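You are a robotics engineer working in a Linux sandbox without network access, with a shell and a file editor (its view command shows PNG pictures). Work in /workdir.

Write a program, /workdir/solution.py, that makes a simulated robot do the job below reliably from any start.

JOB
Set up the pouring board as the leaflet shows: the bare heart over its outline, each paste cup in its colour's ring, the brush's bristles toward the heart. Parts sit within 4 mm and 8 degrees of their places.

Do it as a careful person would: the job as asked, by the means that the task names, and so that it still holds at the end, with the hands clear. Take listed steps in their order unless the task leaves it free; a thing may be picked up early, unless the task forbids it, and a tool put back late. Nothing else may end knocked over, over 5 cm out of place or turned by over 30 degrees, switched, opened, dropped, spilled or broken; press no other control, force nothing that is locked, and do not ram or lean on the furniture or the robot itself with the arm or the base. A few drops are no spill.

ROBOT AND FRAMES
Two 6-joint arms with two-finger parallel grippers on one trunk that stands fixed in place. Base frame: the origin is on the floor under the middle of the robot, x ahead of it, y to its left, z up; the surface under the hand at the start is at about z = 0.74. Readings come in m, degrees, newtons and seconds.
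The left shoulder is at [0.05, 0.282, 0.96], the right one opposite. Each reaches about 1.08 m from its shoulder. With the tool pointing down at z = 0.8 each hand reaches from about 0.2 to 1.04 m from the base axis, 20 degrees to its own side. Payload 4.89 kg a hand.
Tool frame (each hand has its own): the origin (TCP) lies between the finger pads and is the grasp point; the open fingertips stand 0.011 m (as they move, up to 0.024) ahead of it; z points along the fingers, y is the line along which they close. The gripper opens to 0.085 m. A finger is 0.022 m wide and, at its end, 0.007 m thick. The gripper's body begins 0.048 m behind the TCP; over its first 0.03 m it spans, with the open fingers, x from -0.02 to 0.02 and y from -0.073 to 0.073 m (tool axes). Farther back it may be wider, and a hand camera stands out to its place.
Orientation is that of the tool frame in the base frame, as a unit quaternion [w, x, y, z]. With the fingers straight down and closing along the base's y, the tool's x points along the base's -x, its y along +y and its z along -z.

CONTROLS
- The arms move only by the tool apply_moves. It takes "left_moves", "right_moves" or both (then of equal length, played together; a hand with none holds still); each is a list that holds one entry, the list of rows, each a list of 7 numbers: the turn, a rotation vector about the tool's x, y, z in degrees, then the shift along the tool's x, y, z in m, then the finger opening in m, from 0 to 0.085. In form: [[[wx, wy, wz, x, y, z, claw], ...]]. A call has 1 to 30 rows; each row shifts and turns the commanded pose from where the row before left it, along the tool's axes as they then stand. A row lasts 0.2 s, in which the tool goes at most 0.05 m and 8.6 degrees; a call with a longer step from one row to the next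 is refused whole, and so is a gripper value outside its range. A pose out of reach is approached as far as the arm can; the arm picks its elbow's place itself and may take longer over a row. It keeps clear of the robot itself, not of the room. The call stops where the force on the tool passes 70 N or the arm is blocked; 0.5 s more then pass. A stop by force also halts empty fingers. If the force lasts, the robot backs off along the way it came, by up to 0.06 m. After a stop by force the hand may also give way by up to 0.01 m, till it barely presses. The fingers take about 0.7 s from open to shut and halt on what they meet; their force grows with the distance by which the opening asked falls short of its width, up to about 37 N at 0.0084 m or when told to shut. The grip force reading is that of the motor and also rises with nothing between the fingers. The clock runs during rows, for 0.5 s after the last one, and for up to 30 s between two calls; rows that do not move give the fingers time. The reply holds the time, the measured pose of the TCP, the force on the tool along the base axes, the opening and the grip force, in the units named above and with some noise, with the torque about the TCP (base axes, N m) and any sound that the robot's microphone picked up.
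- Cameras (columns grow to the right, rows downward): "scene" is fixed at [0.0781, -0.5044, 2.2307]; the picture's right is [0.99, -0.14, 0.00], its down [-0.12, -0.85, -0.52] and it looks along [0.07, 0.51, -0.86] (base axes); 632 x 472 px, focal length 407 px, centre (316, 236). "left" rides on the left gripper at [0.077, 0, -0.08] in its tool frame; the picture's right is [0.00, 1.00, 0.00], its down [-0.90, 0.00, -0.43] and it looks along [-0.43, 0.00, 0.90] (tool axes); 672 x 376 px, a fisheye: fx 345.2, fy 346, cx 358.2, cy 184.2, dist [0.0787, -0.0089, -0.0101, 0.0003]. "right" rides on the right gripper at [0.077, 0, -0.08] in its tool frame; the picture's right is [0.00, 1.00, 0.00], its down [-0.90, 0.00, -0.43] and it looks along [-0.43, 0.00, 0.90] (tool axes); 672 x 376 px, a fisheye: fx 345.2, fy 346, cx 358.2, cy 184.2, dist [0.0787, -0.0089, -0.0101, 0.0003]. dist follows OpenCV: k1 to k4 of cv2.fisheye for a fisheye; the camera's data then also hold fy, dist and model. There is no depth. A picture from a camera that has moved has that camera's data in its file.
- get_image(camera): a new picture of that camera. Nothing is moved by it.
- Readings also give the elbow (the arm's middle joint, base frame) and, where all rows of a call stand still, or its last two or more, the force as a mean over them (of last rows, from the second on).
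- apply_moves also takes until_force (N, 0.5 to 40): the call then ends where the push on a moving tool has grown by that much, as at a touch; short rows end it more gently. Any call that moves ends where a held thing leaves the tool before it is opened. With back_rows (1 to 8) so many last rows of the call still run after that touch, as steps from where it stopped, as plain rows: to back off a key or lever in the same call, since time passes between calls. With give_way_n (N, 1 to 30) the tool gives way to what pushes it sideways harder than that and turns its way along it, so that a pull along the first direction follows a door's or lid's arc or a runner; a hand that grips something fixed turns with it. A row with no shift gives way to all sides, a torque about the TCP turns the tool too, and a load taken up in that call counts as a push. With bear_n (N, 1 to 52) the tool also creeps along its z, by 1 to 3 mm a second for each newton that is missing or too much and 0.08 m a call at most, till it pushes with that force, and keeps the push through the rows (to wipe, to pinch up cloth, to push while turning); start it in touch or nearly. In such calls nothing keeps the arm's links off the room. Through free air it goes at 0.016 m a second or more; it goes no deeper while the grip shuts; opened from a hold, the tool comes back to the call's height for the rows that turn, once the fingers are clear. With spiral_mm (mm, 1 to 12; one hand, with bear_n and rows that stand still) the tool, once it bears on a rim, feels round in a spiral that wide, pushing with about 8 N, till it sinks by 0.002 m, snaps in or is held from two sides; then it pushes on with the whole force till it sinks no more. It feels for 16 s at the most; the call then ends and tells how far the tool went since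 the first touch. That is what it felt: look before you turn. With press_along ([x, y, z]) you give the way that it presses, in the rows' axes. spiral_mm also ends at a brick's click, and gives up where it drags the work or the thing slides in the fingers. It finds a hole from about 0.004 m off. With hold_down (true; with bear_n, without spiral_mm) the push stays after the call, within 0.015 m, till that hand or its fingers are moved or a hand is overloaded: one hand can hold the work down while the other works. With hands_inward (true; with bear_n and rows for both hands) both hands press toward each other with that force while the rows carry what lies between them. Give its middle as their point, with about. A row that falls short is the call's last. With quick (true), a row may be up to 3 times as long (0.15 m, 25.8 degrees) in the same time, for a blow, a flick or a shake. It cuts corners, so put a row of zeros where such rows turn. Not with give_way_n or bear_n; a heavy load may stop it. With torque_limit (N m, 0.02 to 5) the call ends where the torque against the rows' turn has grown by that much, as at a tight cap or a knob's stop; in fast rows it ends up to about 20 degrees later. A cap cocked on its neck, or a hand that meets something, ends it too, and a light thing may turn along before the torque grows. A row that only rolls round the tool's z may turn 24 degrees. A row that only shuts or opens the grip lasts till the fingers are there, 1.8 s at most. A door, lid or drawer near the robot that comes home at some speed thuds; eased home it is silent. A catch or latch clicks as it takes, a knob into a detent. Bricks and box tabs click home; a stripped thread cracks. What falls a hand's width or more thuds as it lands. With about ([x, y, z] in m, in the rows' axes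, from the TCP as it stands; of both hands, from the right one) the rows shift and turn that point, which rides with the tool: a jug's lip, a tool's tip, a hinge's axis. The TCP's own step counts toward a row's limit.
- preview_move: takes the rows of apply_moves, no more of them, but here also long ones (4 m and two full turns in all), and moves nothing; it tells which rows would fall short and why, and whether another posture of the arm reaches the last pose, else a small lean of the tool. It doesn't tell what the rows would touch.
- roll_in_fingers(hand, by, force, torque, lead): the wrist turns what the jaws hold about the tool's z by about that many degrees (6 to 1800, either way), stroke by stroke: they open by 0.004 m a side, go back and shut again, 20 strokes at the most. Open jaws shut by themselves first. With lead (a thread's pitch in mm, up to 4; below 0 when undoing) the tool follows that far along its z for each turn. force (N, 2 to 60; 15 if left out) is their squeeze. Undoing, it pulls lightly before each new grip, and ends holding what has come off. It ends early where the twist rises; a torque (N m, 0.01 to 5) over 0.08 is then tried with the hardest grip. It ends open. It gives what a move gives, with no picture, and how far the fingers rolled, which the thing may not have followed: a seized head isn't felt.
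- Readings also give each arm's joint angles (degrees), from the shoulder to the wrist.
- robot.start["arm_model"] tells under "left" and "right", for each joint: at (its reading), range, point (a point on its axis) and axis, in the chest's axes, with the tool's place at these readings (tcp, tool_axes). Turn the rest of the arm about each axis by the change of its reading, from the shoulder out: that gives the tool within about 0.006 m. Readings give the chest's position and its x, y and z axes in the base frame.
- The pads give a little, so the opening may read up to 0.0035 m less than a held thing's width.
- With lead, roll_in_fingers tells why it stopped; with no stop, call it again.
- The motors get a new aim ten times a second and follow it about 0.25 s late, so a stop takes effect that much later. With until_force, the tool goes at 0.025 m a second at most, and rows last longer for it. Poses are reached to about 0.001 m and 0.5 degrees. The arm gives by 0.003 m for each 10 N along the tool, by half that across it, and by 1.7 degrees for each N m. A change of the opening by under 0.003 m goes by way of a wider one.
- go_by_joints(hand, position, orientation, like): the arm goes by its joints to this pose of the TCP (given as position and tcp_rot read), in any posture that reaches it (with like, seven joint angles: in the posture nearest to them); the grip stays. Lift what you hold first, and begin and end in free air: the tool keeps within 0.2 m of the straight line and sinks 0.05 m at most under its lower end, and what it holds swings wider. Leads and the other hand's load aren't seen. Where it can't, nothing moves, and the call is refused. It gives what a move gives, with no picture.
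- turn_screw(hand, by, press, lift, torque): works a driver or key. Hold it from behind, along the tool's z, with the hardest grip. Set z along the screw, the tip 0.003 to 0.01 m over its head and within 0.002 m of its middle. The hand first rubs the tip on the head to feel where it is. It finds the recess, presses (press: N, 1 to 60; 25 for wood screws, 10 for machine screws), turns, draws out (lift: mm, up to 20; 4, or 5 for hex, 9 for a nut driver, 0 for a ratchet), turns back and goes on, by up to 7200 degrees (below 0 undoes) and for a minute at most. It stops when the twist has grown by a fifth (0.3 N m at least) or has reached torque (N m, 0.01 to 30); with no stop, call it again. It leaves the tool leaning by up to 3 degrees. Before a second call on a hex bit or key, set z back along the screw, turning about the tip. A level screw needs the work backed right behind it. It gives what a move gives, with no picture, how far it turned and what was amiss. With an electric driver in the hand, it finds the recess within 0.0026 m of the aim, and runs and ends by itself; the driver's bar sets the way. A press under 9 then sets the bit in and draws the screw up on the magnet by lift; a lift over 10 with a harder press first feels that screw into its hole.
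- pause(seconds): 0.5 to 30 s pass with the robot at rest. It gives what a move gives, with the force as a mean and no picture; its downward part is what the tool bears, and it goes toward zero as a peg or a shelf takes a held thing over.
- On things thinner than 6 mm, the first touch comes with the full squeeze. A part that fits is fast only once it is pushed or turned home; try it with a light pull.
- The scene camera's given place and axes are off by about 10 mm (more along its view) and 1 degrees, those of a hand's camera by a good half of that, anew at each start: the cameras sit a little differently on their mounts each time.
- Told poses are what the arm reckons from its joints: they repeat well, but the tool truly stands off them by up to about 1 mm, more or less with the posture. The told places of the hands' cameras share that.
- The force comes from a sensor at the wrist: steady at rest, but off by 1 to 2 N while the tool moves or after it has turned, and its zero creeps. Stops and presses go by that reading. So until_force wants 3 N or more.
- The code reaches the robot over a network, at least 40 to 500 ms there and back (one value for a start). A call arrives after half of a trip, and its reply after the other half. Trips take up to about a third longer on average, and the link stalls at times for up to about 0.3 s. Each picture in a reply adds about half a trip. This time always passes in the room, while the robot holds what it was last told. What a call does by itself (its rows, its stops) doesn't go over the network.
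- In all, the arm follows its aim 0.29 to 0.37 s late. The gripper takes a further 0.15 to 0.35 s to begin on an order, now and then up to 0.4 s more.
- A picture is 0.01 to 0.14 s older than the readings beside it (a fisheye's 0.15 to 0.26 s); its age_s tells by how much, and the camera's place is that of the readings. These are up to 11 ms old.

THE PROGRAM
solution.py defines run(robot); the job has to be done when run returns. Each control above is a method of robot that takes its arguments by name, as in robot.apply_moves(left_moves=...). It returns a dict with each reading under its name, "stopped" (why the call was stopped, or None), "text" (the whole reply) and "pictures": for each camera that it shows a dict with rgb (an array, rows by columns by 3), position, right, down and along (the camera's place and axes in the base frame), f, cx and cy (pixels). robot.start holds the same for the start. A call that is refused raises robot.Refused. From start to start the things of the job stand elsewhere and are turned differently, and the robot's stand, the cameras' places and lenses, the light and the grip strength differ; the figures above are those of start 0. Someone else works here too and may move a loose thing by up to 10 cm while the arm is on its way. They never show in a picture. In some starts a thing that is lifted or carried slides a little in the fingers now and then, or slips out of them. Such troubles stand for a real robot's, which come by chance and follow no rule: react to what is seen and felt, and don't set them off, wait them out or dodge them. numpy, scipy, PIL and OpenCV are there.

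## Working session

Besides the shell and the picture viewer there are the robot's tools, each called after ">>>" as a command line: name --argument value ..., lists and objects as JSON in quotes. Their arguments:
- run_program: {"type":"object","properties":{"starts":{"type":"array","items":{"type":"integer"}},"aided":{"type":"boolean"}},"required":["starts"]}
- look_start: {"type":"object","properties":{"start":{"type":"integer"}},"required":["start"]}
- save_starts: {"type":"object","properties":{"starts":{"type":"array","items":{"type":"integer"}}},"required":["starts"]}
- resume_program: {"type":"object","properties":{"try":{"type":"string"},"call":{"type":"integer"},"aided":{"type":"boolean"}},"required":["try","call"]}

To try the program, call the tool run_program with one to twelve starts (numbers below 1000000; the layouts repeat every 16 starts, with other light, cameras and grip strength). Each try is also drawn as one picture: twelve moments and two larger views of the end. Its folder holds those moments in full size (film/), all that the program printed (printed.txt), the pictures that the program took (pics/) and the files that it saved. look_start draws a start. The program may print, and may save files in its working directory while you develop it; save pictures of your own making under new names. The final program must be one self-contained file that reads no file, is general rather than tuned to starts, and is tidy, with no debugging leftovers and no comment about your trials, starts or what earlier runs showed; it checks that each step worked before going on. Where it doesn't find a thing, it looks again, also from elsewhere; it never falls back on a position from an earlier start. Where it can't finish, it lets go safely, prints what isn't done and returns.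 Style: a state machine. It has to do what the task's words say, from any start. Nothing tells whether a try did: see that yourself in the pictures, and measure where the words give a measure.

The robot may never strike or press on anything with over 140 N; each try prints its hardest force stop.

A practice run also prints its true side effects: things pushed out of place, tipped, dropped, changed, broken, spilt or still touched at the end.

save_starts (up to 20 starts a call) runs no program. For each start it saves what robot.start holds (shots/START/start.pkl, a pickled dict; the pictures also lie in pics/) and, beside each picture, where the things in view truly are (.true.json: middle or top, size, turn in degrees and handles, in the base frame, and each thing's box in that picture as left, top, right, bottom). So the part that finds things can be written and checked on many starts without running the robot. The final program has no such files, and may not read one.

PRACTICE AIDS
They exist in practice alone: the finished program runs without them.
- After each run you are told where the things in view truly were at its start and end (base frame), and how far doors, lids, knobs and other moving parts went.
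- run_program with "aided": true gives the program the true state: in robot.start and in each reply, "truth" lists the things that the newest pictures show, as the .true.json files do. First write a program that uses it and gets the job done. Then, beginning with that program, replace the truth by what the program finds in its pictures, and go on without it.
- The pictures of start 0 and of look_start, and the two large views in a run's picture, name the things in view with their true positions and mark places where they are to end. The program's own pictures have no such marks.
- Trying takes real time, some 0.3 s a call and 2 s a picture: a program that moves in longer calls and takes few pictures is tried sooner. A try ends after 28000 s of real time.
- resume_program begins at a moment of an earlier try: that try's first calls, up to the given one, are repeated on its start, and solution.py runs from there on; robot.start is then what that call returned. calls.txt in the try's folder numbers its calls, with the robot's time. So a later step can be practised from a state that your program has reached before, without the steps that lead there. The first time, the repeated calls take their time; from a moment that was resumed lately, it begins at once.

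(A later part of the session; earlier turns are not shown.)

>>> run_program --starts '[126,127,128,129,130,131,132,133,134,135,136,137]' --aided true

```text
start 126: the program ran to its end; ended at 1360 s after 429 calls; force stops 0; side effects: none; picture: runs/027_start126/film.png
truly, at the start (base frame, m): pouring board middle [0.582, 0.099, 0.761], turned -3.0 degrees; small riser cup middle [0.659, -0.35, 0.76], turned -178.0 degrees; small riser cup middle [0.705, -0.242, 0.76], turned -6.0 degrees; small riser cup middle [0.474, -0.304, 0.76], turned 23.0 degrees; small riser cup middle [0.813, -0.276, 0.76], turned 79.0 degrees; bare plywood heart middle [0.714, 0.354, 0.775], turned -84.0 degrees; red paste cup middle [0.577, -0.129, 0.768], turned -20.0 degrees; gold paste cup middle [0.47, -0.212, 0.768], turned -11.0 degrees; silver paste cup middle [0.733, -0.325, 0.768], turned -85.0 degrees; alcohol dropper middle [0.768, -0.204, 0.789], turned 178.0 degrees; dabbing brush middle [0.472, 0.375, 0.768], turned -87.0 degrees; upright stir stick middle [0.509, 0.293, 0.809], turned -87.0 degrees; board rest middle [0.719, 0.354, 0.756], turned -92.0 degrees; purple heart paperweight middle [0.573, -0.505, 0.748], turned -80.0 degrees; brush holder middle [0.486, 0.356, 0.76], turned -87.0 degrees; pendant box middle [0.695, -0.505, 0.748], turned -97.0 degrees
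truly, at the end (base frame, m): pouring board middle [0.582, 0.099, 0.761], turned -4.0 degrees; small riser cup middle [0.465, 0.143, 0.774], turned -136.0 degrees; small riser cup middle [0.536, 0.073, 0.774], turned 19.0 degrees; small riser cup middle [0.473, 0.077, 0.774], turned 65.0 degrees; small riser cup middle [0.554, 0.137, 0.774], turned 132.0 degrees; bare plywood heart middle [0.479, -0.018, 0.767], turned -60.0 degrees; red paste cup middle [0.648, 0.17, 0.782], turned 6.0 degrees; gold paste cup middle [0.719, 0.165, 0.782], turned 31.0 degrees; silver paste cup middle [0.645, 0.098, 0.782], turned -59.0 degrees; alcohol dropper middle [0.714, 0.094, 0.803], turned -156.0 degrees; dabbing brush middle [0.637, -0.014, 0.763], turned -22.0 degrees; upright stir stick middle [0.694, 0.014, 0.755], turned 57.0 degrees; purple heart paperweight middle [0.573, -0.505, 0.748], turned -80.0 degrees; brush holder middle [0.486, 0.356, 0.76], turned -87.0 degrees; pink mailer left front ear middle [0.516, -0.673, 0.741], turned to -0.0 degrees (shut 90.0, open 0.0); pink mailer left inner wall middle [0.595, -0.599, 0.741], turned to -0.0 degrees (shut 90.0, open 0.0)
truly, parts that move: pink mailer left front ear turns from 90 (shut) to 0 (open) degrees: -0 at the start, -0 to -0 on the way, -0 at the end; pink mailer left inner wall turns from 90 (shut) to 0 (open) degrees: -0 at the start, -0 to -0 on the way, -0 at the end; pink mailer left outer wall turns from 90 (shut) to 0 (open) degrees: -0 at the start, -0 to -0 on the way, -0 at the end; pink mailer left wall top turns from 90 (shut) to 0 (open) degrees: -0 at the start, -0 to -0 on the way, -0 at the end; pink mailer left back ear turns from 90 (shut) to 0 (open) degrees: 0 at the start, 0 to 0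 on the way, 0 at the end; pink mailer left lid wing turns from 90 (shut) to 0 (open) degrees: 0 at the start, 0 to 0 on the way, 0 at the end
SET_DOWN: the stir stick has slipped out of the fingers
INSPECT: the heart is not to be seen in its place
Not found: heart
Not done: heart, stir stick

start 127: the program ran to its end; ended at 925 s after 405 calls; force stops 0; side effects: none; picture: runs/027_start127/film.png
truly, at the start (base frame, m): pouring board middle [0.849, 0.114, 0.761], turned -91.0 degrees; small riser cup middle [0.6, -0.044, 0.76], turned -11.0 degrees; small riser cup middle [0.912, -0.231, 0.76], turned -43.0 degrees; small riser cup middle [0.655, -0.23, 0.76], turned 166.0 degrees; small riser cup middle [0.958, -0.145, 0.76], turned 113.0 degrees; bare plywood heart middle [0.879, 0.418, 0.775], turned -81.0 degrees; red paste cup middle [1.083, -0.196, 0.768], turned 119.0 degrees; gold paste cup middle [0.768, -0.156, 0.768], turned 154.0 degrees; silver paste cup middle [0.856, -0.139, 0.768], turned 108.0 degrees; alcohol dropper middle [0.753, -0.231, 0.789], turned -66.0 degrees; dabbing brush middle [0.606, 0.316, 0.768], turned -72.0 degrees; upright stir stick middle [0.663, 0.246, 0.809], turned -72.0 degrees; brush holder middle [0.624, 0.301, 0.76], turned -72.0 degrees; purple heart paperweight middle [0.723, -0.455, 0.748], turned -80.0 degrees; pink mailer left inner wall middle [0.745, -0.549, 0.741], turned to -0.0 degrees (shut 90.0, open 0.0); pink mailer left front ear middle [0.666, -0.623, 0.741], turned to -0.0 degrees (shut 90.0, open 0.0)
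truly, at the end (base frame, m): pouring board middle [0.849, 0.114, 0.761], turned -91.0 degrees; small riser cup middle [0.819, 0.159, 0.774], turned 2.0 degrees; small riser cup middle [0.821, 0.219, 0.774], turned -14.0 degrees; small riser cup middle [0.885, 0.145, 0.774], turned 157.0 degrees; bare plywood heart middle [0.836, 0.189, 0.797], turned -91.0 degrees; red paste cup middle [0.924, 0.05, 0.782], turned 178.0 degrees; gold paste cup middle [0.922, -0.02, 0.782], turned 154.0 degrees; silver paste cup middle [0.851, 0.05, 0.782], turned 123.0 degrees; alcohol dropper middle [0.85, -0.019, 0.803], turned -52.0 degrees; dabbing brush middle [0.75, 0.045, 0.77], turned -91.0 degrees; upright stir stick middle [0.791, -0.02, 0.811], turned -91.0 degrees; pink mailer left front ear middle [0.666, -0.623, 0.741], turned to -0.0 degrees (shut 90.0, open 0.0)
truly, parts that move: pink mailer left inner wall turns from 90 (shut) to 0 (open) degrees: -0 at the start, -0 to -0 on the way, -0 at the end; pink mailer left front ear turns from 90 (shut) to 0 (open) degrees: -0 at the start, -0 to -0 on the way, -0 at the end; pink mailer left lid wing turns from 90 (shut) to 0 (open) degrees: 0 at the start, 0 to 0 on the way, 0 at the end; pink mailer left wall top turns from 90 (shut) to 0 (open) degrees: -0 at the start, -0 to -0 on the way, -0 at the end; pink mailer left outer wall turns from 90 (shut) to 0 (open) degrees: -0 at the start, -0 to -0 on the way, -0 at the end
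The pouring board is set up.

start 128: the program ran to its end; ended at 978 s after 438 calls; force stops 0; side effects: none; picture: runs/027_start128/film.png
truly, at the start (base frame, m): pouring board middle [0.618, 0.189, 0.761], turned 170.0 degrees; small riser cup middle [0.731, -0.075, 0.76], turned 154.0 degrees; small riser cup middle [0.674, -0.172, 0.76], turned -7.0 degrees; small riser cup middle [0.435, -0.028, 0.76], turned 86.0 degrees; small riser cup middle [0.865, -0.105, 0.76], turned -49.0 degrees; bare plywood heart middle [0.77, 0.491, 0.775], turned -90.0 degrees; red paste cup middle [0.845, -0.227, 0.768], turned 6.0 degrees; gold paste cup middle [0.465, -0.223, 0.768], turned -94.0 degrees; silver paste cup middle [0.601, -0.165, 0.768], turned 91.0 degrees; alcohol dropper middle [0.774, -0.221, 0.789], turned 43.0 degrees; dabbing brush middle [0.573, 0.488, 0.768], turned -69.0 degrees; upright stir stick middle [0.632, 0.421, 0.809], turned -69.0 degrees; purple heart paperweight middle [0.623, -0.405, 0.748], turned -80.0 degrees; pendant box middle [0.745, -0.405, 0.748], turned -97.0 degrees; pink mailer left inner wall middle [0.645, -0.499, 0.741], turned to -0.0 degrees (shut 90.0, open 0.0); pink mailer left wall top middle [0.645, -0.53, 0.741], turned to -0.0 degrees (shut 90.0, open 0.0)
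truly, at the end (base frame, m): pouring board middle [0.618, 0.189, 0.761], turned 170.0 degrees; small riser cup middle [0.73, 0.133, 0.774], turned 159.0 degrees; small riser cup middle [0.668, 0.211, 0.774], turned 13.0 degrees; small riser cup middle [0.644, 0.148, 0.774], turned 91.0 degrees; bare plywood heart middle [0.695, 0.188, 0.797], turned 170.0 degrees; red paste cup middle [0.545, 0.126, 0.782], turned -4.0 degrees; gold paste cup middle [0.475, 0.139, 0.782], turned -59.0 degrees; silver paste cup middle [0.558, 0.196, 0.782], turned 126.0 degrees; alcohol dropper middle [0.488, 0.21, 0.803], turned 78.0 degrees; dabbing brush middle [0.566, 0.299, 0.77], turned 170.0 degrees; upright stir stick middle [0.496, 0.267, 0.811], turned -9.0 degrees; pink mailer left front ear middle [0.566, -0.573, 0.741], turned to -0.0 degrees (shut 90.0, open 0.0); brush holder middle [0.592, 0.474, 0.76], turned -69.0 degrees; pink mailer front wall middle [0.565, -0.68, 0.741], turned to 0.0 degrees (shut 90.0, open 0.0); pink mailer left wall top middle [0.645, -0.53, 0.741], turned to -0.0 degrees (shut 90.0, open 0.0); pink mailer left inner wall middle [0.645, -0.499, 0.741], turned to -0.0 degrees (shut 90.0, open 0.0)
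truly, parts that move: pink mailer left inner wall turns from 90 (shut) to 0 (open) degrees: -0 at the start, -0 to -0 on the way, -0 at the end; pink mailer left wall top turns from 90 (shut) to 0 (open) degrees: -0 at the start, -0 to -0 on the way, -0 at the end; pink mailer left front ear turns from 90 (shut) to 0 (open) degrees: -0 at the start, -0 to -0 on the way, -0 at the end; pink mailer front wall turns from 90 (shut) to 0 (open) degrees: 0 at the start, 0 to 0 on the way, 0 at the end; pink mailer left lid wing turns from 90 (shut) to 0 (open) degrees: 0 at the start, 0 to 0 on the way, 0 at the end
The pouring board is set up.

start 129: the program ran to its end; ended at 723 s after 332 calls; force stops 0; side effects: none; picture: runs/027_start129/film.png
truly, at the start (base frame, m): pouring board middle [0.775, 0.11, 0.761], turned -90.0 degrees; small riser cup middle [0.558, 0.041, 0.76], turned -86.0 degrees; small riser cup middle [0.619, -0.219, 0.76], turned -65.0 degrees; small riser cup middle [0.862, -0.254, 0.76], turned -49.0 degrees; small riser cup middle [0.668, -0.107, 0.76], turned -81.0 degrees; bare plywood heart middle [0.814, 0.426, 0.775], turned -88.0 degrees; red paste cup middle [0.538, -0.189, 0.768], turned -180.0 degrees; gold paste cup middle [0.732, -0.273, 0.768], turned 87.0 degrees; silver paste cup middle [0.802, -0.159, 0.768], turned 78.0 degrees; alcohol dropper middle [1.013, -0.27, 0.789], turned 156.0 degrees; dabbing brush middle [0.537, 0.3, 0.768], turned -56.0 degrees; upright stir stick middle [0.61, 0.247, 0.809], turned -56.0 degrees; purple heart paperweight middle [0.673, -0.455, 0.748], turned -80.0 degrees; brush holder middle [0.559, 0.29, 0.76], turned -56.0 degrees; pendant box middle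 [0.795, -0.455, 0.748], turned -97.0 degrees; pink mailer left inner wall middle [0.695, -0.549, 0.741], turned to -0.0 degrees (shut 90.0, open 0.0)
truly, at the end (base frame, m): pouring board middle [0.775, 0.11, 0.761], turned -90.0 degrees; small riser cup middle [0.745, 0.154, 0.774], turned -71.0 degrees; small riser cup middle [0.745, 0.216, 0.774], turned -36.0 degrees; small riser cup middle [0.811, 0.229, 0.774], turned -50.0 degrees; small riser cup middle [0.811, 0.14, 0.774], turned -50.0 degrees; bare plywood heart middle [0.761, 0.182, 0.797], turned -89.0 degrees; red paste cup middle [0.851, 0.047, 0.782], turned -146.0 degrees; gold paste cup middle [0.85, -0.022, 0.782], turned 102.0 degrees; silver paste cup middle [0.777, 0.048, 0.782], turned 93.0 degrees; alcohol dropper middle [0.779, -0.022, 0.803], turned -174.0 degrees; dabbing brush middle [0.677, 0.042, 0.77], turned -90.0 degrees; upright stir stick middle [0.72, -0.024, 0.811], turned -90.0 degrees; pink mailer left front ear middle [0.616, -0.623, 0.741], turned to -0.0 degrees (shut 90.0, open 0.0); purple heart paperweight middle [0.673, -0.455, 0.748], turned -80.0 degrees; pink mailer left inner wall middle [0.695, -0.549, 0.741], turned to -0.0 degrees (shut 90.0, open 0.0); brush holder middle [0.559, 0.29, 0.76], turned -56.0 degrees
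truly, parts that move: pink mailer left inner wall turns from 90 (shut) to 0 (open) degrees: -0 at the start, -0 to -0 on the way, -0 at the end; pink mailer left front ear turns from 90 (shut) to 0 (open) degrees: -0 at the start, -0 to -0 on the way, -0 at the end; pink mailer left outer wall turns from 90 (shut) to 0 (open) degrees: -0 at the start, -0 to -0 on the way, -0 at the end; pink mailer left back ear turns from 90 (shut) to 0 (open) degrees: 0 at the start, 0 to 0 on the way, 0 at the end; pink mailer left wall top turns from 90 (shut) to 0 (open) degrees: -0 at the start, -0 to -0 on the way, -0 at the end
The pouring board is set up.

start 130: the program ran to its end; ended at 1212 s after 442 calls; force stops 0; side effects: none; picture: runs/027_start130/film.png
truly, at the start (base frame, m): pouring board middle [0.719, 0.214, 0.761], turned -88.0 degrees; small riser cup middle [0.553, 0.234, 0.76], turned 100.0 degrees; small riser cup middle [0.543, 0.142, 0.76], turned 24.0 degrees; small riser cup middle [0.676, -0.031, 0.76], turned 175.0 degrees; small riser cup middle [0.616, -0.164, 0.76], turned -24.0 degrees; bare plywood heart middle [0.797, 0.527, 0.775], turned -109.0 degrees; red paste cup middle [0.463, -0.165, 0.768], turned 127.0 degrees; gold paste cup middle [0.539, -0.048, 0.768], turned 15.0 degrees; silver paste cup middle [0.957, -0.149, 0.768], turned -123.0 degrees; alcohol dropper middle [0.788, -0.104, 0.789], turned 177.0 degrees; dabbing brush middle [0.509, 0.46, 0.768], turned -95.0 degrees; upright stir stick middle [0.532, 0.374, 0.809], turned -95.0 degrees; brush holder middle [0.519, 0.439, 0.76], turned -95.0 degrees; purple heart paperweight middle [0.623, -0.355, 0.748], turned -80.0 degrees; board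 rest middle [0.801, 0.525, 0.756], turned -117.0 degrees; pendant box middle [0.745, -0.355, 0.748], turned -97.0 degrees
truly, at the end (base frame, m): pouring board middle [0.723, 0.215, 0.761], turned -88.0 degrees; small riser cup middle [0.691, 0.258, 0.774], turned 104.0 degrees; small riser cup middle [0.689, 0.319, 0.774], turned 42.0 degrees; small riser cup middle [0.759, 0.248, 0.774], turned -168.0 degrees; bare plywood heart middle [0.706, 0.288, 0.797], turned -87.0 degrees; red paste cup middle [0.801, 0.155, 0.782], turned -145.0 degrees; gold paste cup middle [0.803, 0.086, 0.782], turned 32.0 degrees; silver paste cup middle [0.729, 0.154, 0.782], turned -91.0 degrees; alcohol dropper middle [0.731, 0.082, 0.803], turned -166.0 degrees; dabbing brush middle [0.627, 0.141, 0.77], turned -88.0 degrees; upright stir stick middle [0.673, 0.113, 0.779], turned -88.0 degrees; pink mailer left front ear middle [0.566, -0.523, 0.741], turned to -0.0 degrees (shut 90.0, open 0.0); pink mailer front wall middle [0.565, -0.63, 0.741], turned to 0.0 degrees (shut 90.0, open 0.0); pink mailer left outer wall middle [0.645, -0.513, 0.741], turned to -0.0 degrees (shut 90.0, open 0.0); pink mailer left wall top middle [0.645, -0.48, 0.741], turned to -0.0 degrees (shut 90.0, open 0.0); pink mailer left inner wall middle [0.645, -0.449, 0.741], turned to -0.0 degrees (shut 90.0, open 0.0)
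truly, parts that move: pink mailer left front ear turns from 90 (shut) to 0 (open) degrees: -0 at the start, -0 to -0 on the way, -0 at the end; pink mailer front wall turns from 90 (shut) to 0 (open) degrees: 0 at the start, 0 to 0 on the way, 0 at the end; pink mailer left outer wall turns from 90 (shut) to 0 (open) degrees: -0 at the start, -0 to -0 on the way, -0 at the end; pink mailer left wall top turns from 90 (shut) to 0 (open) degrees: -0 at the start, -0 to -0 on the way, -0 at the end; pink mailer left inner wall turns from 90 (shut) to 0 (open) degrees: -0 at the start, -0 to -0 on the way, -0 at the end
CARRY: the left arm stopped in row 14 (left hand): the held thing left the tool; the commanded pose is now the measured one
CHECK: the stir stick is not where it was left
APPROACH: the stir stick is not where it was
GRASP: the fingers did not shut on the stir stick
No way is left to move the stir stick.
Not done: stir stick

start 131: the program ran to its end; ended at 702 s after 330 calls; force stops 0; side effects: none; picture: runs/027_start131/film.png
truly, at the start (base frame, m): pouring board middle [0.46, 0.214, 0.761], turned 164.0 degrees; small riser cup middle [0.512, -0.172, 0.76], turned 77.0 degrees; small riser cup middle [0.5, -0.017, 0.76], turned -79.0 degrees; small riser cup middle [0.903, -0.066, 0.76], turned 113.0 degrees; small riser cup middle [0.791, -0.059, 0.76], turned -142.0 degrees; bare plywood heart middle [0.664, 0.535, 0.775], turned -87.0 degrees; red paste cup middle [0.652, -0.016, 0.768], turned -108.0 degrees; gold paste cup middle [0.599, -0.119, 0.768], turned -167.0 degrees; silver paste cup middle [0.759, -0.148, 0.768], turned -69.0 degrees; alcohol dropper middle [0.683, -0.178, 0.789], turned -167.0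 degrees; dabbing brush middle [0.506, 0.509, 0.768], turned -98.0 degrees; upright stir stick middle [0.525, 0.421, 0.809], turned -98.0 degrees; pouring leaflet middle [0.882, 0.217, 0.873], turned -93.0 degrees; purple heart paperweight middle [0.523, -0.355, 0.748], turned -80.0 degrees; pendant box middle [0.645, -0.355, 0.748], turned -97.0 degrees; brush holder middle [0.516, 0.487, 0.76], turned -98.0 degrees
truly, at the end (base frame, m): pouring board middle [0.46, 0.214, 0.761], turned 164.0 degrees; small riser cup middle [0.48, 0.171, 0.774], turned 90.0 degrees; small riser cup middle [0.564, 0.146, 0.774], turned -64.0 degrees; small riser cup middle [0.511, 0.232, 0.774], turned 84.0 degrees; bare plywood heart middle [0.536, 0.207, 0.797], turned 164.0 degrees; red paste cup middle [0.38, 0.159, 0.782], turned -79.0 degrees; gold paste cup middle [0.312, 0.179, 0.782], turned -122.0 degrees; silver paste cup middle [0.399, 0.228, 0.782], turned -26.0 degrees; alcohol dropper middle [0.332, 0.249, 0.803], turned -123.0 degrees; dabbing brush middle [0.422, 0.327, 0.77], turned 164.0 degrees; upright stir stick middle [0.345, 0.303, 0.811], turned 164.0 degrees; pink mailer left front ear middle [0.466, -0.523, 0.741], turned to -0.0 degrees (shut 90.0, open 0.0); brush holder middle [0.518, 0.487, 0.76], turned -100.0 degrees; pink mailer front wall middle [0.465, -0.63, 0.741], turned to 0.0 degrees (shut 90.0, open 0.0); pink mailer left outer wall middle [0.545, -0.513, 0.741], turned to -0.0 degrees (shut 90.0, open 0.0); pink mailer left wall top middle [0.545, -0.48, 0.741], turned to -0.0 degrees (shut 90.0, open 0.0)
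truly, parts that move: pink mailer left front ear turns from 90 (shut) to 0 (open) degrees: -0 at the start, -0 to -0 on the way, -0 at the end; pink mailer front wall turns from 90 (shut) to 0 (open) degrees: 0 at the start, 0 to 0 on the way, 0 at the end; pink mailer left outer wall turns from 90 (shut) to 0 (open) degrees: -0 at the start, -0 to -0 on the way, -0 at the end; pink mailer left wall top turns from 90 (shut) to 0 (open) degrees: -0 at the start, -0 to -0 on the way, -0 at the end; pink mailer left inner wall turns from 90 (shut) to 0 (open) degrees: -0 at the start, -0 to -0 on the way, -0 at the end
The pouring board is set up.

start 132: the program ran to its end; ended at 969 s after 419 calls; force stops 0; side effects: none; picture: runs/027_start132/film.png
truly, at the start (base frame, m): pouring board middle [0.797, 0.061, 0.761], turned -87.0 degrees; small riser cup middle [0.623, -0.316, 0.76], turned 54.0 degrees; small riser cup middle [0.505, -0.125, 0.76], turned 128.0 degrees; small riser cup middle [1.059, -0.3, 0.76], turned -29.0 degrees; small riser cup middle [0.838, -0.242, 0.76], turned -105.0 degrees; bare plywood heart middle [0.823, 0.366, 0.775], turned -81.0 degrees; red paste cup middle [0.708, -0.2, 0.768], turned 176.0 degrees; gold paste cup middle [0.582, -0.034, 0.768], turned 143.0 degrees; silver paste cup middle [0.603, 0.154, 0.768], turned -67.0 degrees; alcohol dropper middle [0.705, -0.274, 0.789], turned 86.0 degrees; dabbing brush middle [0.535, 0.343, 0.768], turned -65.0 degrees; upright stir stick middle [0.6, 0.28, 0.809], turned -65.0 degrees; brush holder middle [0.555, 0.33, 0.76], turned -65.0 degrees; purple heart paperweight middle [0.673, -0.505, 0.748], turned -80.0 degrees
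truly, at the end (base frame, m): pouring board middle [0.797, 0.061, 0.761], turned -87.0 degrees; small riser cup middle [0.762, 0.164, 0.774], turned 88.0 degrees; small riser cup middle [0.765, 0.103, 0.774], turned 150.0 degrees; small riser cup middle [0.829, 0.182, 0.774], turned 4.0 degrees; small riser cup middle [0.832, 0.095, 0.774], turned -84.0 degrees; bare plywood heart middle [0.779, 0.136, 0.797], turned -87.0 degrees; red paste cup middle [0.876, 0.003, 0.782], turned -166.0 degrees; gold paste cup middle [0.879, -0.066, 0.782], turned 131.0 degrees; silver paste cup middle [0.804, -0.001, 0.782], turned -78.0 degrees; alcohol dropper middle [0.808, -0.07, 0.803], turned 104.0 degrees; dabbing brush middle [0.704, -0.015, 0.77], turned -87.0 degrees; upright stir stick middle [0.75, -0.076, 0.811], turned -87.0 degrees; brush holder middle [0.555, 0.33, 0.76], turned -64.0 degrees; pink mailer left front ear middle [0.616, -0.673, 0.741], turned to -0.0 degrees (shut 90.0, open 0.0); purple heart paperweight middle [0.673, -0.505, 0.748], turned -80.0 degrees; pink mailer left inner wall middle [0.695, -0.599, 0.741], turned to -0.0 degrees (shut 90.0, open 0.0)
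truly, parts that move: pink mailer left front ear turns from 90 (shut) to 0 (open) degrees: -0 at the start, -0 to -0 on the way, -0 at the end; pink mailer left inner wall turns from 90 (shut) to 0 (open) degrees: -0 at the start, -0 to -0 on the way, -0 at the end; pink mailer left wall top turns from 90 (shut) to 0 (open) degrees: -0 at the start, -0 to -0 on the way, -0 at the end; pink mailer left lid wing turns from 90 (shut) to 0 (open) degrees: 0 at the start, 0 to 0 on the way, 0 at the end; pink mailer left outer wall turns from 90 (shut) to 0 (open) degrees: -0 at the start, -0 to -0 on the way, -0 at the end
CARRY: the right arm stopped in row 10 (right hand): the held thing left the tool; the commanded pose is now the measured one
CARRY: the left arm stopped in row 11 (left hand): the held thing left the tool; the commanded pose is now the measured one
The pouring board is set up.

start 133: the program ran to its end; ended at 707 s after 328 calls; force stops 0; side effects: none; picture: runs/027_start133/film.png
truly, at the start (base frame, m): pouring board middle [0.641, 0.212, 0.761], turned -93.0 degrees; small riser cup middle [0.452, 0.303, 0.76], turned 11.0 degrees; small riser cup middle [0.378, -0.05, 0.76], turned -131.0 degrees; small riser cup middle [0.886, -0.069, 0.76], turned 27.0 degrees; small riser cup middle [0.772, -0.192, 0.76], turned -154.0 degrees; bare plywood heart middle [0.664, 0.503, 0.775], turned -87.0 degrees; red paste cup middle [0.753, -0.071, 0.768], turned 45.0 degrees; gold paste cup middle [0.512, -0.106, 0.768], turned -120.0 degrees; silver paste cup middle [0.41, 0.097, 0.768], turned -50.0 degrees; alcohol dropper middle [0.906, -0.15, 0.789], turned -28.0 degrees; dabbing brush middle [0.513, 0.518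, 0.768], turned -88.0 degrees; upright stir stick middle [0.547, 0.435, 0.809], turned -88.0 degrees; pouring leaflet middle [0.886, 0.224, 0.873], turned -92.0 degrees; board rest middle [0.669, 0.503, 0.756], turned -95.0 degrees; pendant box middle [0.645, -0.355, 0.748], turned -97.0 degrees; purple heart paperweight middle [0.523, -0.355, 0.748], turned -80.0 degrees
truly, at the end (base frame, m): pouring board middle [0.641, 0.212, 0.761], turned -93.0 degrees; small riser cup middle [0.617, 0.32, 0.774], turned 9.0 degrees; small riser cup middle [0.614, 0.257, 0.774], turned -59.0 degrees; bare plywood heart middle [0.632, 0.288, 0.797], turned -93.0 degrees; red paste cup middle [0.713, 0.147, 0.782], turned 57.0 degrees; gold paste cup middle [0.711, 0.077, 0.782], turned -93.0 degrees; silver paste cup middle [0.642, 0.151, 0.782], turned -37.0 degrees; alcohol dropper middle [0.638, 0.081, 0.803], turned -31.0 degrees; dabbing brush middle [0.54, 0.147, 0.77], turned -93.0 degrees; upright stir stick middle [0.58, 0.081, 0.811], turned -93.0 degrees; pink mailer left front ear middle [0.466, -0.523, 0.741], turned to -0.0 degrees (shut 90.0, open 0.0); brush holder middle [0.526, 0.498, 0.76], turned -88.0 degrees; pink mailer front wall middle [0.465, -0.63, 0.741], turned to 0.0 degrees (shut 90.0, open 0.0); pink mailer left outer wall middle [0.545, -0.513, 0.741], turned to -0.0 degrees (shut 90.0, open 0.0); pink mailer left wall top middle [0.545, -0.48, 0.741], turned to -0.0 degrees (shut 90.0, open 0.0); pink mailer left inner wall middle [0.545, -0.449, 0.741], turned to -0.0 degrees (shut 90.0, open 0.0)
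truly, parts that move: pink mailer left front ear turns from 90 (shut) to 0 (open) degrees: -0 at the start, -0 to -0 on the way, -0 at the end; pink mailer front wall turns from 90 (shut) to 0 (open) degrees: 0 at the start, 0 to 0 on the way, 0 at the end; pink mailer left outer wall turns from 90 (shut) to 0 (open) degrees: -0 at the start, -0 to -0 on the way, -0 at the end; pink mailer left wall top turns from 90 (shut) to 0 (open) degrees: -0 at the start, -0 to -0 on the way, -0 at the end; pink mailer right outer wall turns from 90 (shut) to 0 (open) degrees: -0 at the start, -0 to -0 on the way, -0 at the end; pink mailer left inner wall turns from 90 (shut) to 0 (open) degrees: -0 at the start, -0 to -0 on the way, -0 at the end; pink mailer left lid wing turns from 90 (shut) to 0 (open) degrees: 0 at the start, 0 to 0 on the way, 0 at the end; pink mailer left back ear turns from 90 (shut) to 0 (open) degrees: 0 at the start, 0 to 0 on the way, 0 at the end
The pouring board is set up.

start 134: the program ran to its end; ended at 676 s after 336 calls; force stops 0; side effects: none; picture: runs/027_start134/film.png
truly, at the start (base frame, m): pouring board middle [0.73, 0.109, 0.761], turned -91.0 degrees; small riser cup middle [0.53, 0.097, 0.76], turned -122.0 degrees; small riser cup middle [0.738, -0.213, 0.76], turned 13.0 degrees; small riser cup middle [0.823, -0.155, 0.76], turned -127.0 degrees; small riser cup middle [0.697, -0.123, 0.76], turned -141.0 degrees; bare plywood heart middle [0.752, 0.404, 0.775], turned -88.0 degrees; red paste cup middle [0.459, -0.071, 0.768], turned 131.0 degrees; gold paste cup middle [0.764, -0.302, 0.768], turned -125.0 degrees; silver paste cup middle [0.575, -0.156, 0.768], turned 83.0 degrees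; alcohol dropper middle [0.919, -0.148, 0.789], turned -140.0 degrees; dabbing brush middle [0.531, 0.426, 0.768], turned -101.0 degrees; upright stir stick middle [0.547, 0.337, 0.809], turned -101.0 degrees; purple heart paperweight middle [0.623, -0.455, 0.748], turned -80.0 degrees; pendant box middle [0.745, -0.455, 0.748], turned -97.0 degrees; brush holder middle [0.54, 0.404, 0.76], turned -101.0 degrees; board rest middle [0.757, 0.405, 0.756], turned -96.0 degrees
truly, at the end (base frame, m): pouring board middle [0.73, 0.109, 0.761], turned -91.0 degrees; small riser cup middle [0.7, 0.153, 0.774], turned -108.0 degrees; small riser cup middle [0.701, 0.215, 0.774], turned -34.0 degrees; small riser cup middle [0.768, 0.142, 0.774], turned -126.0 degrees; bare plywood heart middle [0.717, 0.185, 0.797], turned -91.0 degrees; red paste cup middle [0.804, 0.046, 0.782], turned 145.0 degrees; gold paste cup middle [0.804, -0.024, 0.782], turned -111.0 degrees; silver paste cup middle [0.732, 0.047, 0.782], turned 112.0 degrees; alcohol dropper middle [0.732, -0.023, 0.803], turned -126.0 degrees; dabbing brush middle [0.631, 0.041, 0.77], turned -91.0 degrees; upright stir stick middle [0.673, -0.025, 0.811], turned -90.0 degrees; brush holder middle [0.54, 0.404, 0.76], turned -101.0 degrees; pink mailer left front ear middle [0.566, -0.623, 0.741], turned to -0.0 degrees (shut 90.0, open 0.0); purple heart paperweight middle [0.623, -0.455, 0.748], turned -80.0 degrees; pink mailer left inner wall middle [0.645, -0.549, 0.741], turned to -0.0 degrees (shut 90.0, open 0.0); pink mailer left wall top middle [0.645, -0.58, 0.741], turned to -0.0 degrees (shut 90.0, open 0.0)
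truly, parts that move: pink mailer left front ear turns from 90 (shut) to 0 (open) degrees: -0 at the start, -0 to -0 on the way, -0 at the end; pink mailer left inner wall turns from 90 (shut) to 0 (open) degrees: -0 at the start, -0 to -0 on the way, -0 at the end; pink mailer left wall top turns from 90 (shut) to 0 (open) degrees: -0 at the start, -0 to -0 on the way, -0 at the end; pink mailer left outer wall turns from 90 (shut) to 0 (open) degrees: -0 at the start, -0 to -0 on the way, -0 at the end; pink mailer left back ear turns from 90 (shut) to 0 (open) degrees: 0 at the start, 0 to 0 on the way, 0 at the end; pink mailer front wall turns from 90 (shut) to 0 (open) degrees: 0 at the start, 0 to 0 on the way, 0 at the end
The pouring board is set up.

start 135: the program ran to its end; ended at 1304 s after 500 calls; force stops 0; side effects: none; picture: runs/027_start135/film.png
truly, at the start (base frame, m): pouring board middle [0.753, 0.132, 0.761], turned 12.0 degrees; small riser cup middle [0.506, -0.134, 0.76], turned 50.0 degrees; small riser cup middle [0.664, -0.076, 0.76], turned 72.0 degrees; small riser cup middle [1.069, -0.183, 0.76], turned -46.0 degrees; small riser cup middle [0.843, -0.259, 0.76], turned 175.0 degrees; bare plywood heart middle [0.865, 0.44, 0.775], turned -85.0 degrees; red paste cup middle [0.714, -0.225, 0.768], turned 161.0 degrees; gold paste cup middle [0.931, -0.253, 0.768], turned -145.0 degrees; silver paste cup middle [0.892, -0.149, 0.768], turned -83.0 degrees; alcohol dropper middle [0.827, -0.129, 0.789], turned -77.0 degrees; dabbing brush middle [0.612, 0.419, 0.768], turned -110.0 degrees; upright stir stick middle [0.613, 0.329, 0.809], turned -110.0 degrees; purple heart paperweight middle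 [0.723, -0.455, 0.748], turned -80.0 degrees; brush holder middle [0.617, 0.396, 0.76], turned -110.0 degrees; pendant box middle [0.845, -0.455, 0.748], turned -97.0 degrees; pink mailer left inner wall middle [0.745, -0.549, 0.741], turned to -0.0 degrees (shut 90.0, open 0.0)
truly, at the end (base frame, m): pouring board middle [0.753, 0.132, 0.761], turned 12.0 degrees; small riser cup middle [0.63, 0.144, 0.774], turned 76.0 degrees; small riser cup middle [0.655, 0.081, 0.774], turned 85.0 degrees; small riser cup middle [0.716, 0.16, 0.774], turned 26.0 degrees; small riser cup middle [0.716, 0.092, 0.774], turned -151.0 degrees; bare plywood heart middle [0.683, 0.104, 0.797], turned 11.0 degrees; red paste cup middle [0.799, 0.217, 0.782], turned -172.0 degrees; gold paste cup middle [0.867, 0.232, 0.782], turned -149.0 degrees; silver paste cup middle [0.813, 0.147, 0.782], turned -74.0 degrees; alcohol dropper middle [0.882, 0.161, 0.803], turned -169.0 degrees; dabbing brush middle [0.842, 0.051, 0.77], turned 11.0 degrees; upright stir stick middle [0.895, 0.106, 0.811], turned -168.0 degrees; brush holder middle [0.617, 0.396, 0.76], turned -110.0 degrees; pink mailer left front ear middle [0.666, -0.623, 0.741], turned to -0.0 degrees (shut 90.0, open 0.0)
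truly, parts that move: pink mailer left inner wall turns from 90 (shut) to 0 (open) degrees: -0 at the start, -0 to -0 on the way, -0 at the end; pink mailer left front ear turns from 90 (shut) to 0 (open) degrees: -0 at the start, -0 to -0 on the way, -0 at the end; pink mailer left outer wall turns from 90 (shut) to 0 (open) degrees: -0 at the start, -0 to -0 on the way, -0 at the end; pink mailer left wall top turns from 90 (shut) to 0 (open) degrees: -0 at the start, -0 to -0 on the way, -0 at the end; pink mailer left lid wing turns from 90 (shut) to 0 (open) degrees: 0 at the start, 0 to 0 on the way, 0 at the end
CARRY: the right arm stopped in row 14 (right hand): the held thing left the tool; the commanded pose is now the measured one
CARRY: the left arm stopped in row 14 (left hand): the held thing left the tool; the commanded pose is now the measured one
The pouring board is set up.

start 136: the program ran to its end; ended at 813 s after 330 calls; force stops 0; side effects: none; picture: runs/027_start136/film.png
truly, at the start (base frame, m): pouring board middle [0.706, 0.166, 0.761], turned -91.0 degrees; small riser cup middle [0.513, 0.176, 0.76], turned 166.0 degrees; small riser cup middle [0.508, -0.152, 0.76], turned -6.0 degrees; small riser cup middle [0.75, -0.076, 0.76], turned 89.0 degrees; small riser cup middle [0.704, -0.192, 0.76], turned -91.0 degrees; bare plywood heart middle [0.757, 0.484, 0.775], turned -83.0 degrees; red paste cup middle [0.787, -0.161, 0.768], turned 61.0 degrees; gold paste cup middle [0.596, -0.177, 0.768], turned -56.0 degrees; silver paste cup middle [0.512, 0.043, 0.768], turned 14.0 degrees; alcohol dropper middle [0.928, -0.116, 0.789], turned -67.0 degrees; dabbing brush middle [0.471, 0.395, 0.768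], turned -76.0 degrees; upright stir stick middle [0.523, 0.321, 0.809], turned -76.0 degrees; brush holder middle [0.489, 0.379, 0.76], turned -76.0 degrees; pouring leaflet middle [0.943, 0.146, 0.873], turned -89.0 degrees; board rest middle [0.762, 0.485, 0.756], turned -91.0 degrees; purple heart paperweight middle [0.573, -0.405, 0.748], turned -80.0 degrees
truly, at the end (base frame, m): pouring board middle [0.706, 0.166, 0.761], turned -91.0 degrees; small riser cup middle [0.677, 0.212, 0.774], turned 165.0 degrees; small riser cup middle [0.678, 0.273, 0.774], turned 38.0 degrees; small riser cup middle [0.743, 0.198, 0.774], turned 118.0 degrees; small riser cup middle [0.746, 0.284, 0.774], turned -63.0 degrees; bare plywood heart middle [0.695, 0.242, 0.797], turned -91.0 degrees; red paste cup middle [0.781, 0.103, 0.782], turned 74.0 degrees; gold paste cup middle [0.78, 0.033, 0.782], turned -42.0 degrees; silver paste cup middle [0.709, 0.105, 0.782], turned 29.0 degrees; alcohol dropper middle [0.707, 0.034, 0.803], turned -98.0 degrees; dabbing brush middle [0.607, 0.098, 0.77], turned -91.0 degrees; upright stir stick middle [0.649, 0.033, 0.811], turned -91.0 degrees; pink mailer left front ear middle [0.516, -0.573, 0.741], turned to -0.0 degrees (shut 90.0, open 0.0); brush holder middle [0.489, 0.379, 0.76], turned -76.0 degrees; pink mailer left wall top middle [0.595, -0.53, 0.741], turned to -0.0 degrees (shut 90.0, open 0.0); pink mailer left inner wall middle [0.595, -0.499, 0.741], turned to -0.0 degrees (shut 90.0, open 0.0)
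truly, parts that move: pink mailer left front ear turns from 90 (shut) to 0 (open) degrees: -0 at the start, -0 to -0 on the way, -0 at the end; pink mailer left wall top turns from 90 (shut) to 0 (open) degrees: -0 at the start, -0 to -0 on the way, -0 at the end; pink mailer left inner wall turns from 90 (shut) to 0 (open) degrees: -0 at the start, -0 to -0 on the way, -0 at the end; pink mailer left outer wall turns from 90 (shut) to 0 (open) degrees: -0 at the start, -0 to -0 on the way, -0 at the end; pink mailer front wall turns from 90 (shut) to 0 (open) degrees: 0 at the start, 0 to 0 on the way, 0 at the end
The pouring board is set up.

start 137: the program ran to its end; ended at 697 s after 338 calls; force stops 0; side effects: none; picture: runs/027_start137/film.png
truly, at the start (base frame, m): pouring board middle [0.775, 0.16, 0.761], turned -90.0 degrees; small riser cup middle [0.577, 0.111, 0.76], turned -171.0 degrees; small riser cup middle [0.559, -0.031, 0.76], turned 158.0 degrees; small riser cup middle [0.583, -0.154, 0.76], turned -95.0 degrees; small riser cup middle [0.904, -0.102, 0.76], turned 125.0 degrees; bare plywood heart middle [0.821, 0.469, 0.775], turned -80.0 degrees; red paste cup middle [0.787, -0.117, 0.768], turned -126.0 degrees; gold paste cup middle [0.703, -0.184, 0.768], turned -180.0 degrees; silver paste cup middle [1.078, -0.16, 0.768], turned -143.0 degrees; alcohol dropper middle [0.812, -0.207, 0.789], turned -20.0 degrees; dabbing brush middle [0.52, 0.366, 0.768], turned -78.0 degrees; upright stir stick middle [0.569, 0.29, 0.809], turned -78.0 degrees; purple heart paperweight middle [0.673, -0.405, 0.748], turned -80.0 degrees; pendant box middle [0.795, -0.405, 0.748], turned -97.0 degrees; pink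 mailer left inner wall middle [0.695, -0.499, 0.741], turned to -0.0 degrees (shut 90.0, open 0.0); pink mailer left wall top middle [0.695, -0.53, 0.741], turned to -0.0 degrees (shut 90.0, open 0.0)
truly, at the end (base frame, m): pouring board middle [0.775, 0.16, 0.761], turned -90.0 degrees; small riser cup middle [0.744, 0.204, 0.774], turned -155.0 degrees; small riser cup middle [0.745, 0.265, 0.774], turned -172.0 degrees; small riser cup middle [0.812, 0.279, 0.774], turned -65.0 degrees; small riser cup middle [0.811, 0.192, 0.774], turned 140.0 degrees; bare plywood heart middle [0.763, 0.236, 0.797], turned -90.0 degrees; red paste cup middle [0.851, 0.099, 0.782], turned -108.0 degrees; gold paste cup middle [0.85, 0.028, 0.782], turned -164.0 degrees; silver paste cup middle [0.777, 0.098, 0.782], turned -113.0 degrees; alcohol dropper middle [0.778, 0.027, 0.803], turned -5.0 degrees; dabbing brush middle [0.676, 0.09, 0.77], turned -90.0 degrees; upright stir stick middle [0.72, 0.025, 0.811], turned -90.0 degrees; pink mailer left front ear middle [0.616, -0.573, 0.741], turned to -0.0 degrees (shut 90.0, open 0.0); brush holder middle [0.537, 0.349, 0.76], turned -78.0 degrees; pink mailer front wall middle [0.615, -0.68, 0.741], turned to 0.0 degrees (shut 90.0, open 0.0); purple heart paperweight middle [0.673, -0.405, 0.748], turned -80.0 degrees
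truly, parts that move: pink mailer left inner wall turns from 90 (shut) to 0 (open) degrees: -0 at the start, -0 to -0 on the way, -0 at the end; pink mailer left wall top turns from 90 (shut) to 0 (open) degrees: -0 at the start, -0 to -0 on the way, -0 at the end; pink mailer left front ear turns from 90 (shut) to 0 (open) degrees: -0 at the start, -0 to -0 on the way, -0 at the end; pink mailer front wall turns from 90 (shut) to 0 (open) degrees: 0 at the start, 0 to 0 on the way, 0 at the end; pink mailer left back ear turns from 90 (shut) to 0 (open) degrees: 0 at the start, 0 to 0 on the way, 0 at the end
The pouring board is set up.
```

```bash
cd /workdir; sed -n '/^plan.*brush/,$p' runs/027_start126/log.txt | cut -c1-260; echo; sed -n '/^plan.*stir/,$p' runs/027_start130/log.txt | cut -c1-260; cd dev; python score.py '027*' | cut -c1-170
```

```text
plan c264 v61 t647 cpu0 brush right lean 0,0 cost 2.7  from [0.472 0.374 0.768]
  approach c273 v64 t665 cpu0 err [-0.  -1.2  0. ] tilt 0.0/18 yaw 0.1 0.79/0.97/0.2mm/0.2 0.81/0.97/0.3mm/0.0 0.85/0.72/0.3mm/0.1
  grasp c275 v64 t670 cpu0 gap 0.0072
  aim c279 v65 t681 cpu0 err [ 1.  -0.   0.7] tilt 0.2/20 yaw 0.4 B[-0.4 -0.5] 0.94/0.29/0.3mm/0.0
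  set_down c285 v65 t694 cpu0  feel True [-0.  -0.2 -0.1]
  check c286 v66 t694 cpu0 err [ 0.8 -0.5  0. ] tilt 0.0/18 yaw -0.5 seat True off 0.5 B[-0.3 -0.4] 0.79/0.97/0.5mm/0.0
plan c286 v66 t694 cpu0 stir stick right lean 0,0 cost 0.7  from [0.508 0.296 0.752]
  approach c295 v69 t711 cpu0 err [-2.4 -3.3 -0.3] tilt 6.2/2 yaw 0.5 0.57/0.67/0.4mm/3.6 0.96/0.66/0.3mm/2.1 0.99/0.66/1.9mm/2.6
  grasp c297 v69 t716 cpu0 gap 0.002
  aim c307 v71 t744 cpu1 err [-4.4  7.  36.7] tilt 2.5/9 yaw 178.8 B[-0.4 -0. ] 0.70(0.41)/0.55/4.0mm/2.4
   STOP None  1.239] | right joints allow a turn about the tool's z of: [140.0, -200.0] | the right tool went since the first touch: [0.0009, -0.0001, 0.0004] | chest position: [-0.0001, -0.0, 0.96] | chest axes: [[1.0, 0.0, 0.0001], [0.0, 1.0, 0.0], [-0.0001,
!! set_down c312 v71 Trouble('the stir stick has slipped out of the fingers') feel True [-0.2  0.5 35.8] feel True [ 1.4  0.8 36.1] err [-4.4  7.  36.7] tilt 2.5/9 yaw 178.8
recover c314 v71 t773 cpu0 
search c335 v77 t862 cpu47 3 views stir stick at [ 0.741 -0.017  0.754] err [-1.   0.2 -1.5] tilt 90.7/90 yaw 179.7
inspect c348 v81 t906 cpu1  B[ 0.4 -0. ] 0.02/1.00/10.6mm/2.9 B[ 0.1 -0. ] 0.01/0.84/5.6mm/2.0 B[ 0.4 -0. ] 0.01(0.00)/1.00/7.1mm/1.1 B[ 0.4 -0. ] 0.04(0.01)/1.00/7.5mm/0.8
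search c427 v102 t1343 cpu239 21 views 
  finish c429 v102 t1360 cpu0 

plan c321 v74 t779 cpu0 stir stick left lean 0,0 cost 0.6  from [0.531 0.376 0.752]
  approach c330 v77 t795 cpu0 err [-0.4  3.  -0. ] tilt 0.6/2 yaw -0.3 0.98/0.66/0.4mm/3.0 0.99/0.66/0.5mm/1.4 1.00/0.66/2.1mm/1.5
  grasp c332 v77 t800 cpu0 gap 0.0019
  aim c342 v79 t826 cpu1 err [ 6.  -6.1 26.2] tilt 0.5/15 yaw 1.3 B[ 0.3 -0.3] 0.48(0.41)/0.48/22.6mm/1.2
   STOP None left joints allow a turn about the tool's z of: [100.0, -240.0] | the left tool went since the first touch: [-0.0024, -0.0001, -0.003] | chest position: [-0.0, -0.0002, 0.9599] | chest axes: [[1.0, 0.0, 0.0001], [0.0, 1.0, 0.0001], [-0.0001, -0.00
  set_down c348 v79 t852 cpu0  feel True [ 1.1 -0.7 23.3] feel True [-1.7 -0.5 19.6]
  aim c355 v81 t869 cpu1 err [  0.5 -16.   23.6] tilt 4.7/22 yaw -0.1 B[ 0.5 -0.2] 0.72(0.49)/0.50/7.0mm/4.4
   STOP stopped in row 2 (left hand): it sank and bears again, or is held from two sides; the commanded pose is now the measured one 2, 0.0017, -0.0083] | chest position: [0.0001, -0.0001, 0.9599] | chest axes: [[1.0, 0.0, 0.0], [0.0, 1.0, 0.0], [0.0, 0.0, 1.0
  set_down c364 v81 t898 cpu0  feel True [ 0.2 -0.5 16.2] feel True [3.  0.2 6.8]
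!! check c371 v84 Trouble('the stir stick is not where it was left') B[ 0.7 -0.2] 0.49(0.19)/0.66/2.7mm/5.0 B[ 0.7 -0.2] 0.45(0.22)/0.66/2.8mm/3.4 err [ -1.3 -30.9  32. ] tilt 0.0/67 yaw -0.0
recover c372 v84 t916 cpu0 
search c377 v86 t930 cpu4 2 views stir stick at [0.677 0.092 0.757] err [ -4.8 -16.9  33.2] tilt 12.2/67 yaw 7.2
plan c377 v86 t930 cpu0 stir stick left lean 0,0 cost 0.4  from [0.677 0.092 0.757]
!! approach c380 v87 Trouble('the stir stick is not where it was') 0.27/0.73/0.4mm/4.1 err [ -4.8 -16.9  33.2] tilt 12.2/67 yaw 7.2
recover c381 v87 t944 cpu0 
search c395 v93 t1011 cpu54 3 views stir stick at [0.629 0.073 0.765] err [-42.1  18.2 -16.2] tilt 91.8/67 yaw -91.2
plan c395 v93 t1011 cpu0 stir stick left lean 29,63 cost 4.0  from [0.629 0.073 0.765]
  approach c405 v96 t1045 cpu0 err [-41.6  20.5 -16.2] tilt 91.8/67 yaw -91.3 0.72/0.45/2.3mm/0.2 0.72/0.44/0.3mm/0.1 0.96/0.34/0.5mm/0.1
!! grasp c408 v96 Trouble('the fingers did not shut on the stir stick') err [-41.6  20.5 -16.2] tilt 91.8/67 yaw -91.3
recover c410 v96 t1056 cpu0 
search c440 v108 t1192 cpu86 3 views stir stick at [0.632 0.176 0.756] err [-39.    5.9 -26.9] tilt 93.6/67 yaw 90.4
plan c440 v108 t1192 cpu2 
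  finish c442 v108 t1212 cpu0 
027_start126 BAD ris 1.3 0.1 1.5 1.1 | plyw 112.6/-56°/t23 | silv 1.0 | gold 0.4 | red  1.2 | drop 1.2 | dabb 13.1/-18° | stir 26.2/t90
027_start127 ok  ris 1.5 0.9 1.1 1.7 | plyw 1.3/0° | silv 2.0 | gold 0.8 | red  1.3 | drop 1.0 | dabb 0.8/0° | stir 3.1/t2
027_start128 ok  ris 0.4 0.5 1.7 2.1 | plyw 1.2/0° | silv 1.8 | gold 0.9 | red  1.1 | drop 1.2 | dabb 1.3/0° | stir 1.8/t1
027_start129 ok  ris 0.0 0.0 1.0 0.0 | plyw 3.2/1° | silv 1.0 | gold 0.0 | red  1.4 | drop 1.0 | dabb 2.0/0° | stir 2.0/t2
027_start130 BAD ris 0.9 0.5 2.4 0.7 | plyw 2.0/1° | silv 1.2 | gold 0.5 | red  1.1 | drop 1.2 | dabb 0.8/0° | stir 31.8/t67
027_start131 ok  ris 0.9 1.4 0.4 1.2 | plyw 1.2/0° | silv 0.6 | gold 0.8 | red  0.3 | drop 1.5 | dabb 2.3/0° | stir 3.3/t3
027_start132 ok  ris 1.4 0.5 1.3 1.2 | plyw 1.3/0° | silv 0.8 | gold 0.9 | red  0.9 | drop 1.3 | dabb 1.5/0° | stir 2.5/t3
027_start133 ok  ris 0.7 0.8 1.2 1.1 | plyw 0.4/0° | silv 1.6 | gold 2.1 | red  0.9 | drop 1.3 | dabb 0.6/0° | stir 2.2/t3
027_start134 ok  ris 1.0 0.5 0.7 2.2 | plyw 1.5/0° | silv 0.1 | gold 1.3 | red  0.3 | drop 1.3 | dabb 0.3/0° | stir 3.0/t4
027_start135 ok  ris 0.7 1.5 1.2 1.0 | plyw 0.7/-1° | silv 0.8 | gold 0.9 | red  1.6 | drop 1.5 | dabb 0.3/-1° | stir 1.5/t1
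027_start136 ok  ris 0.5 1.3 1.0 0.8 | plyw 1.0/0° | silv 1.5 | gold 1.3 | red  1.1 | drop 0.3 | dabb 0.3/0° | stir 2.0/t3
027_start137 ok  ris 0.0 1.0 0.0 1.0 | plyw 1.4/0° | silv 1.0 | gold 0.0 | red  1.4 | drop 1.0 | dabb 1.0/0° | stir 3.0/t3
```

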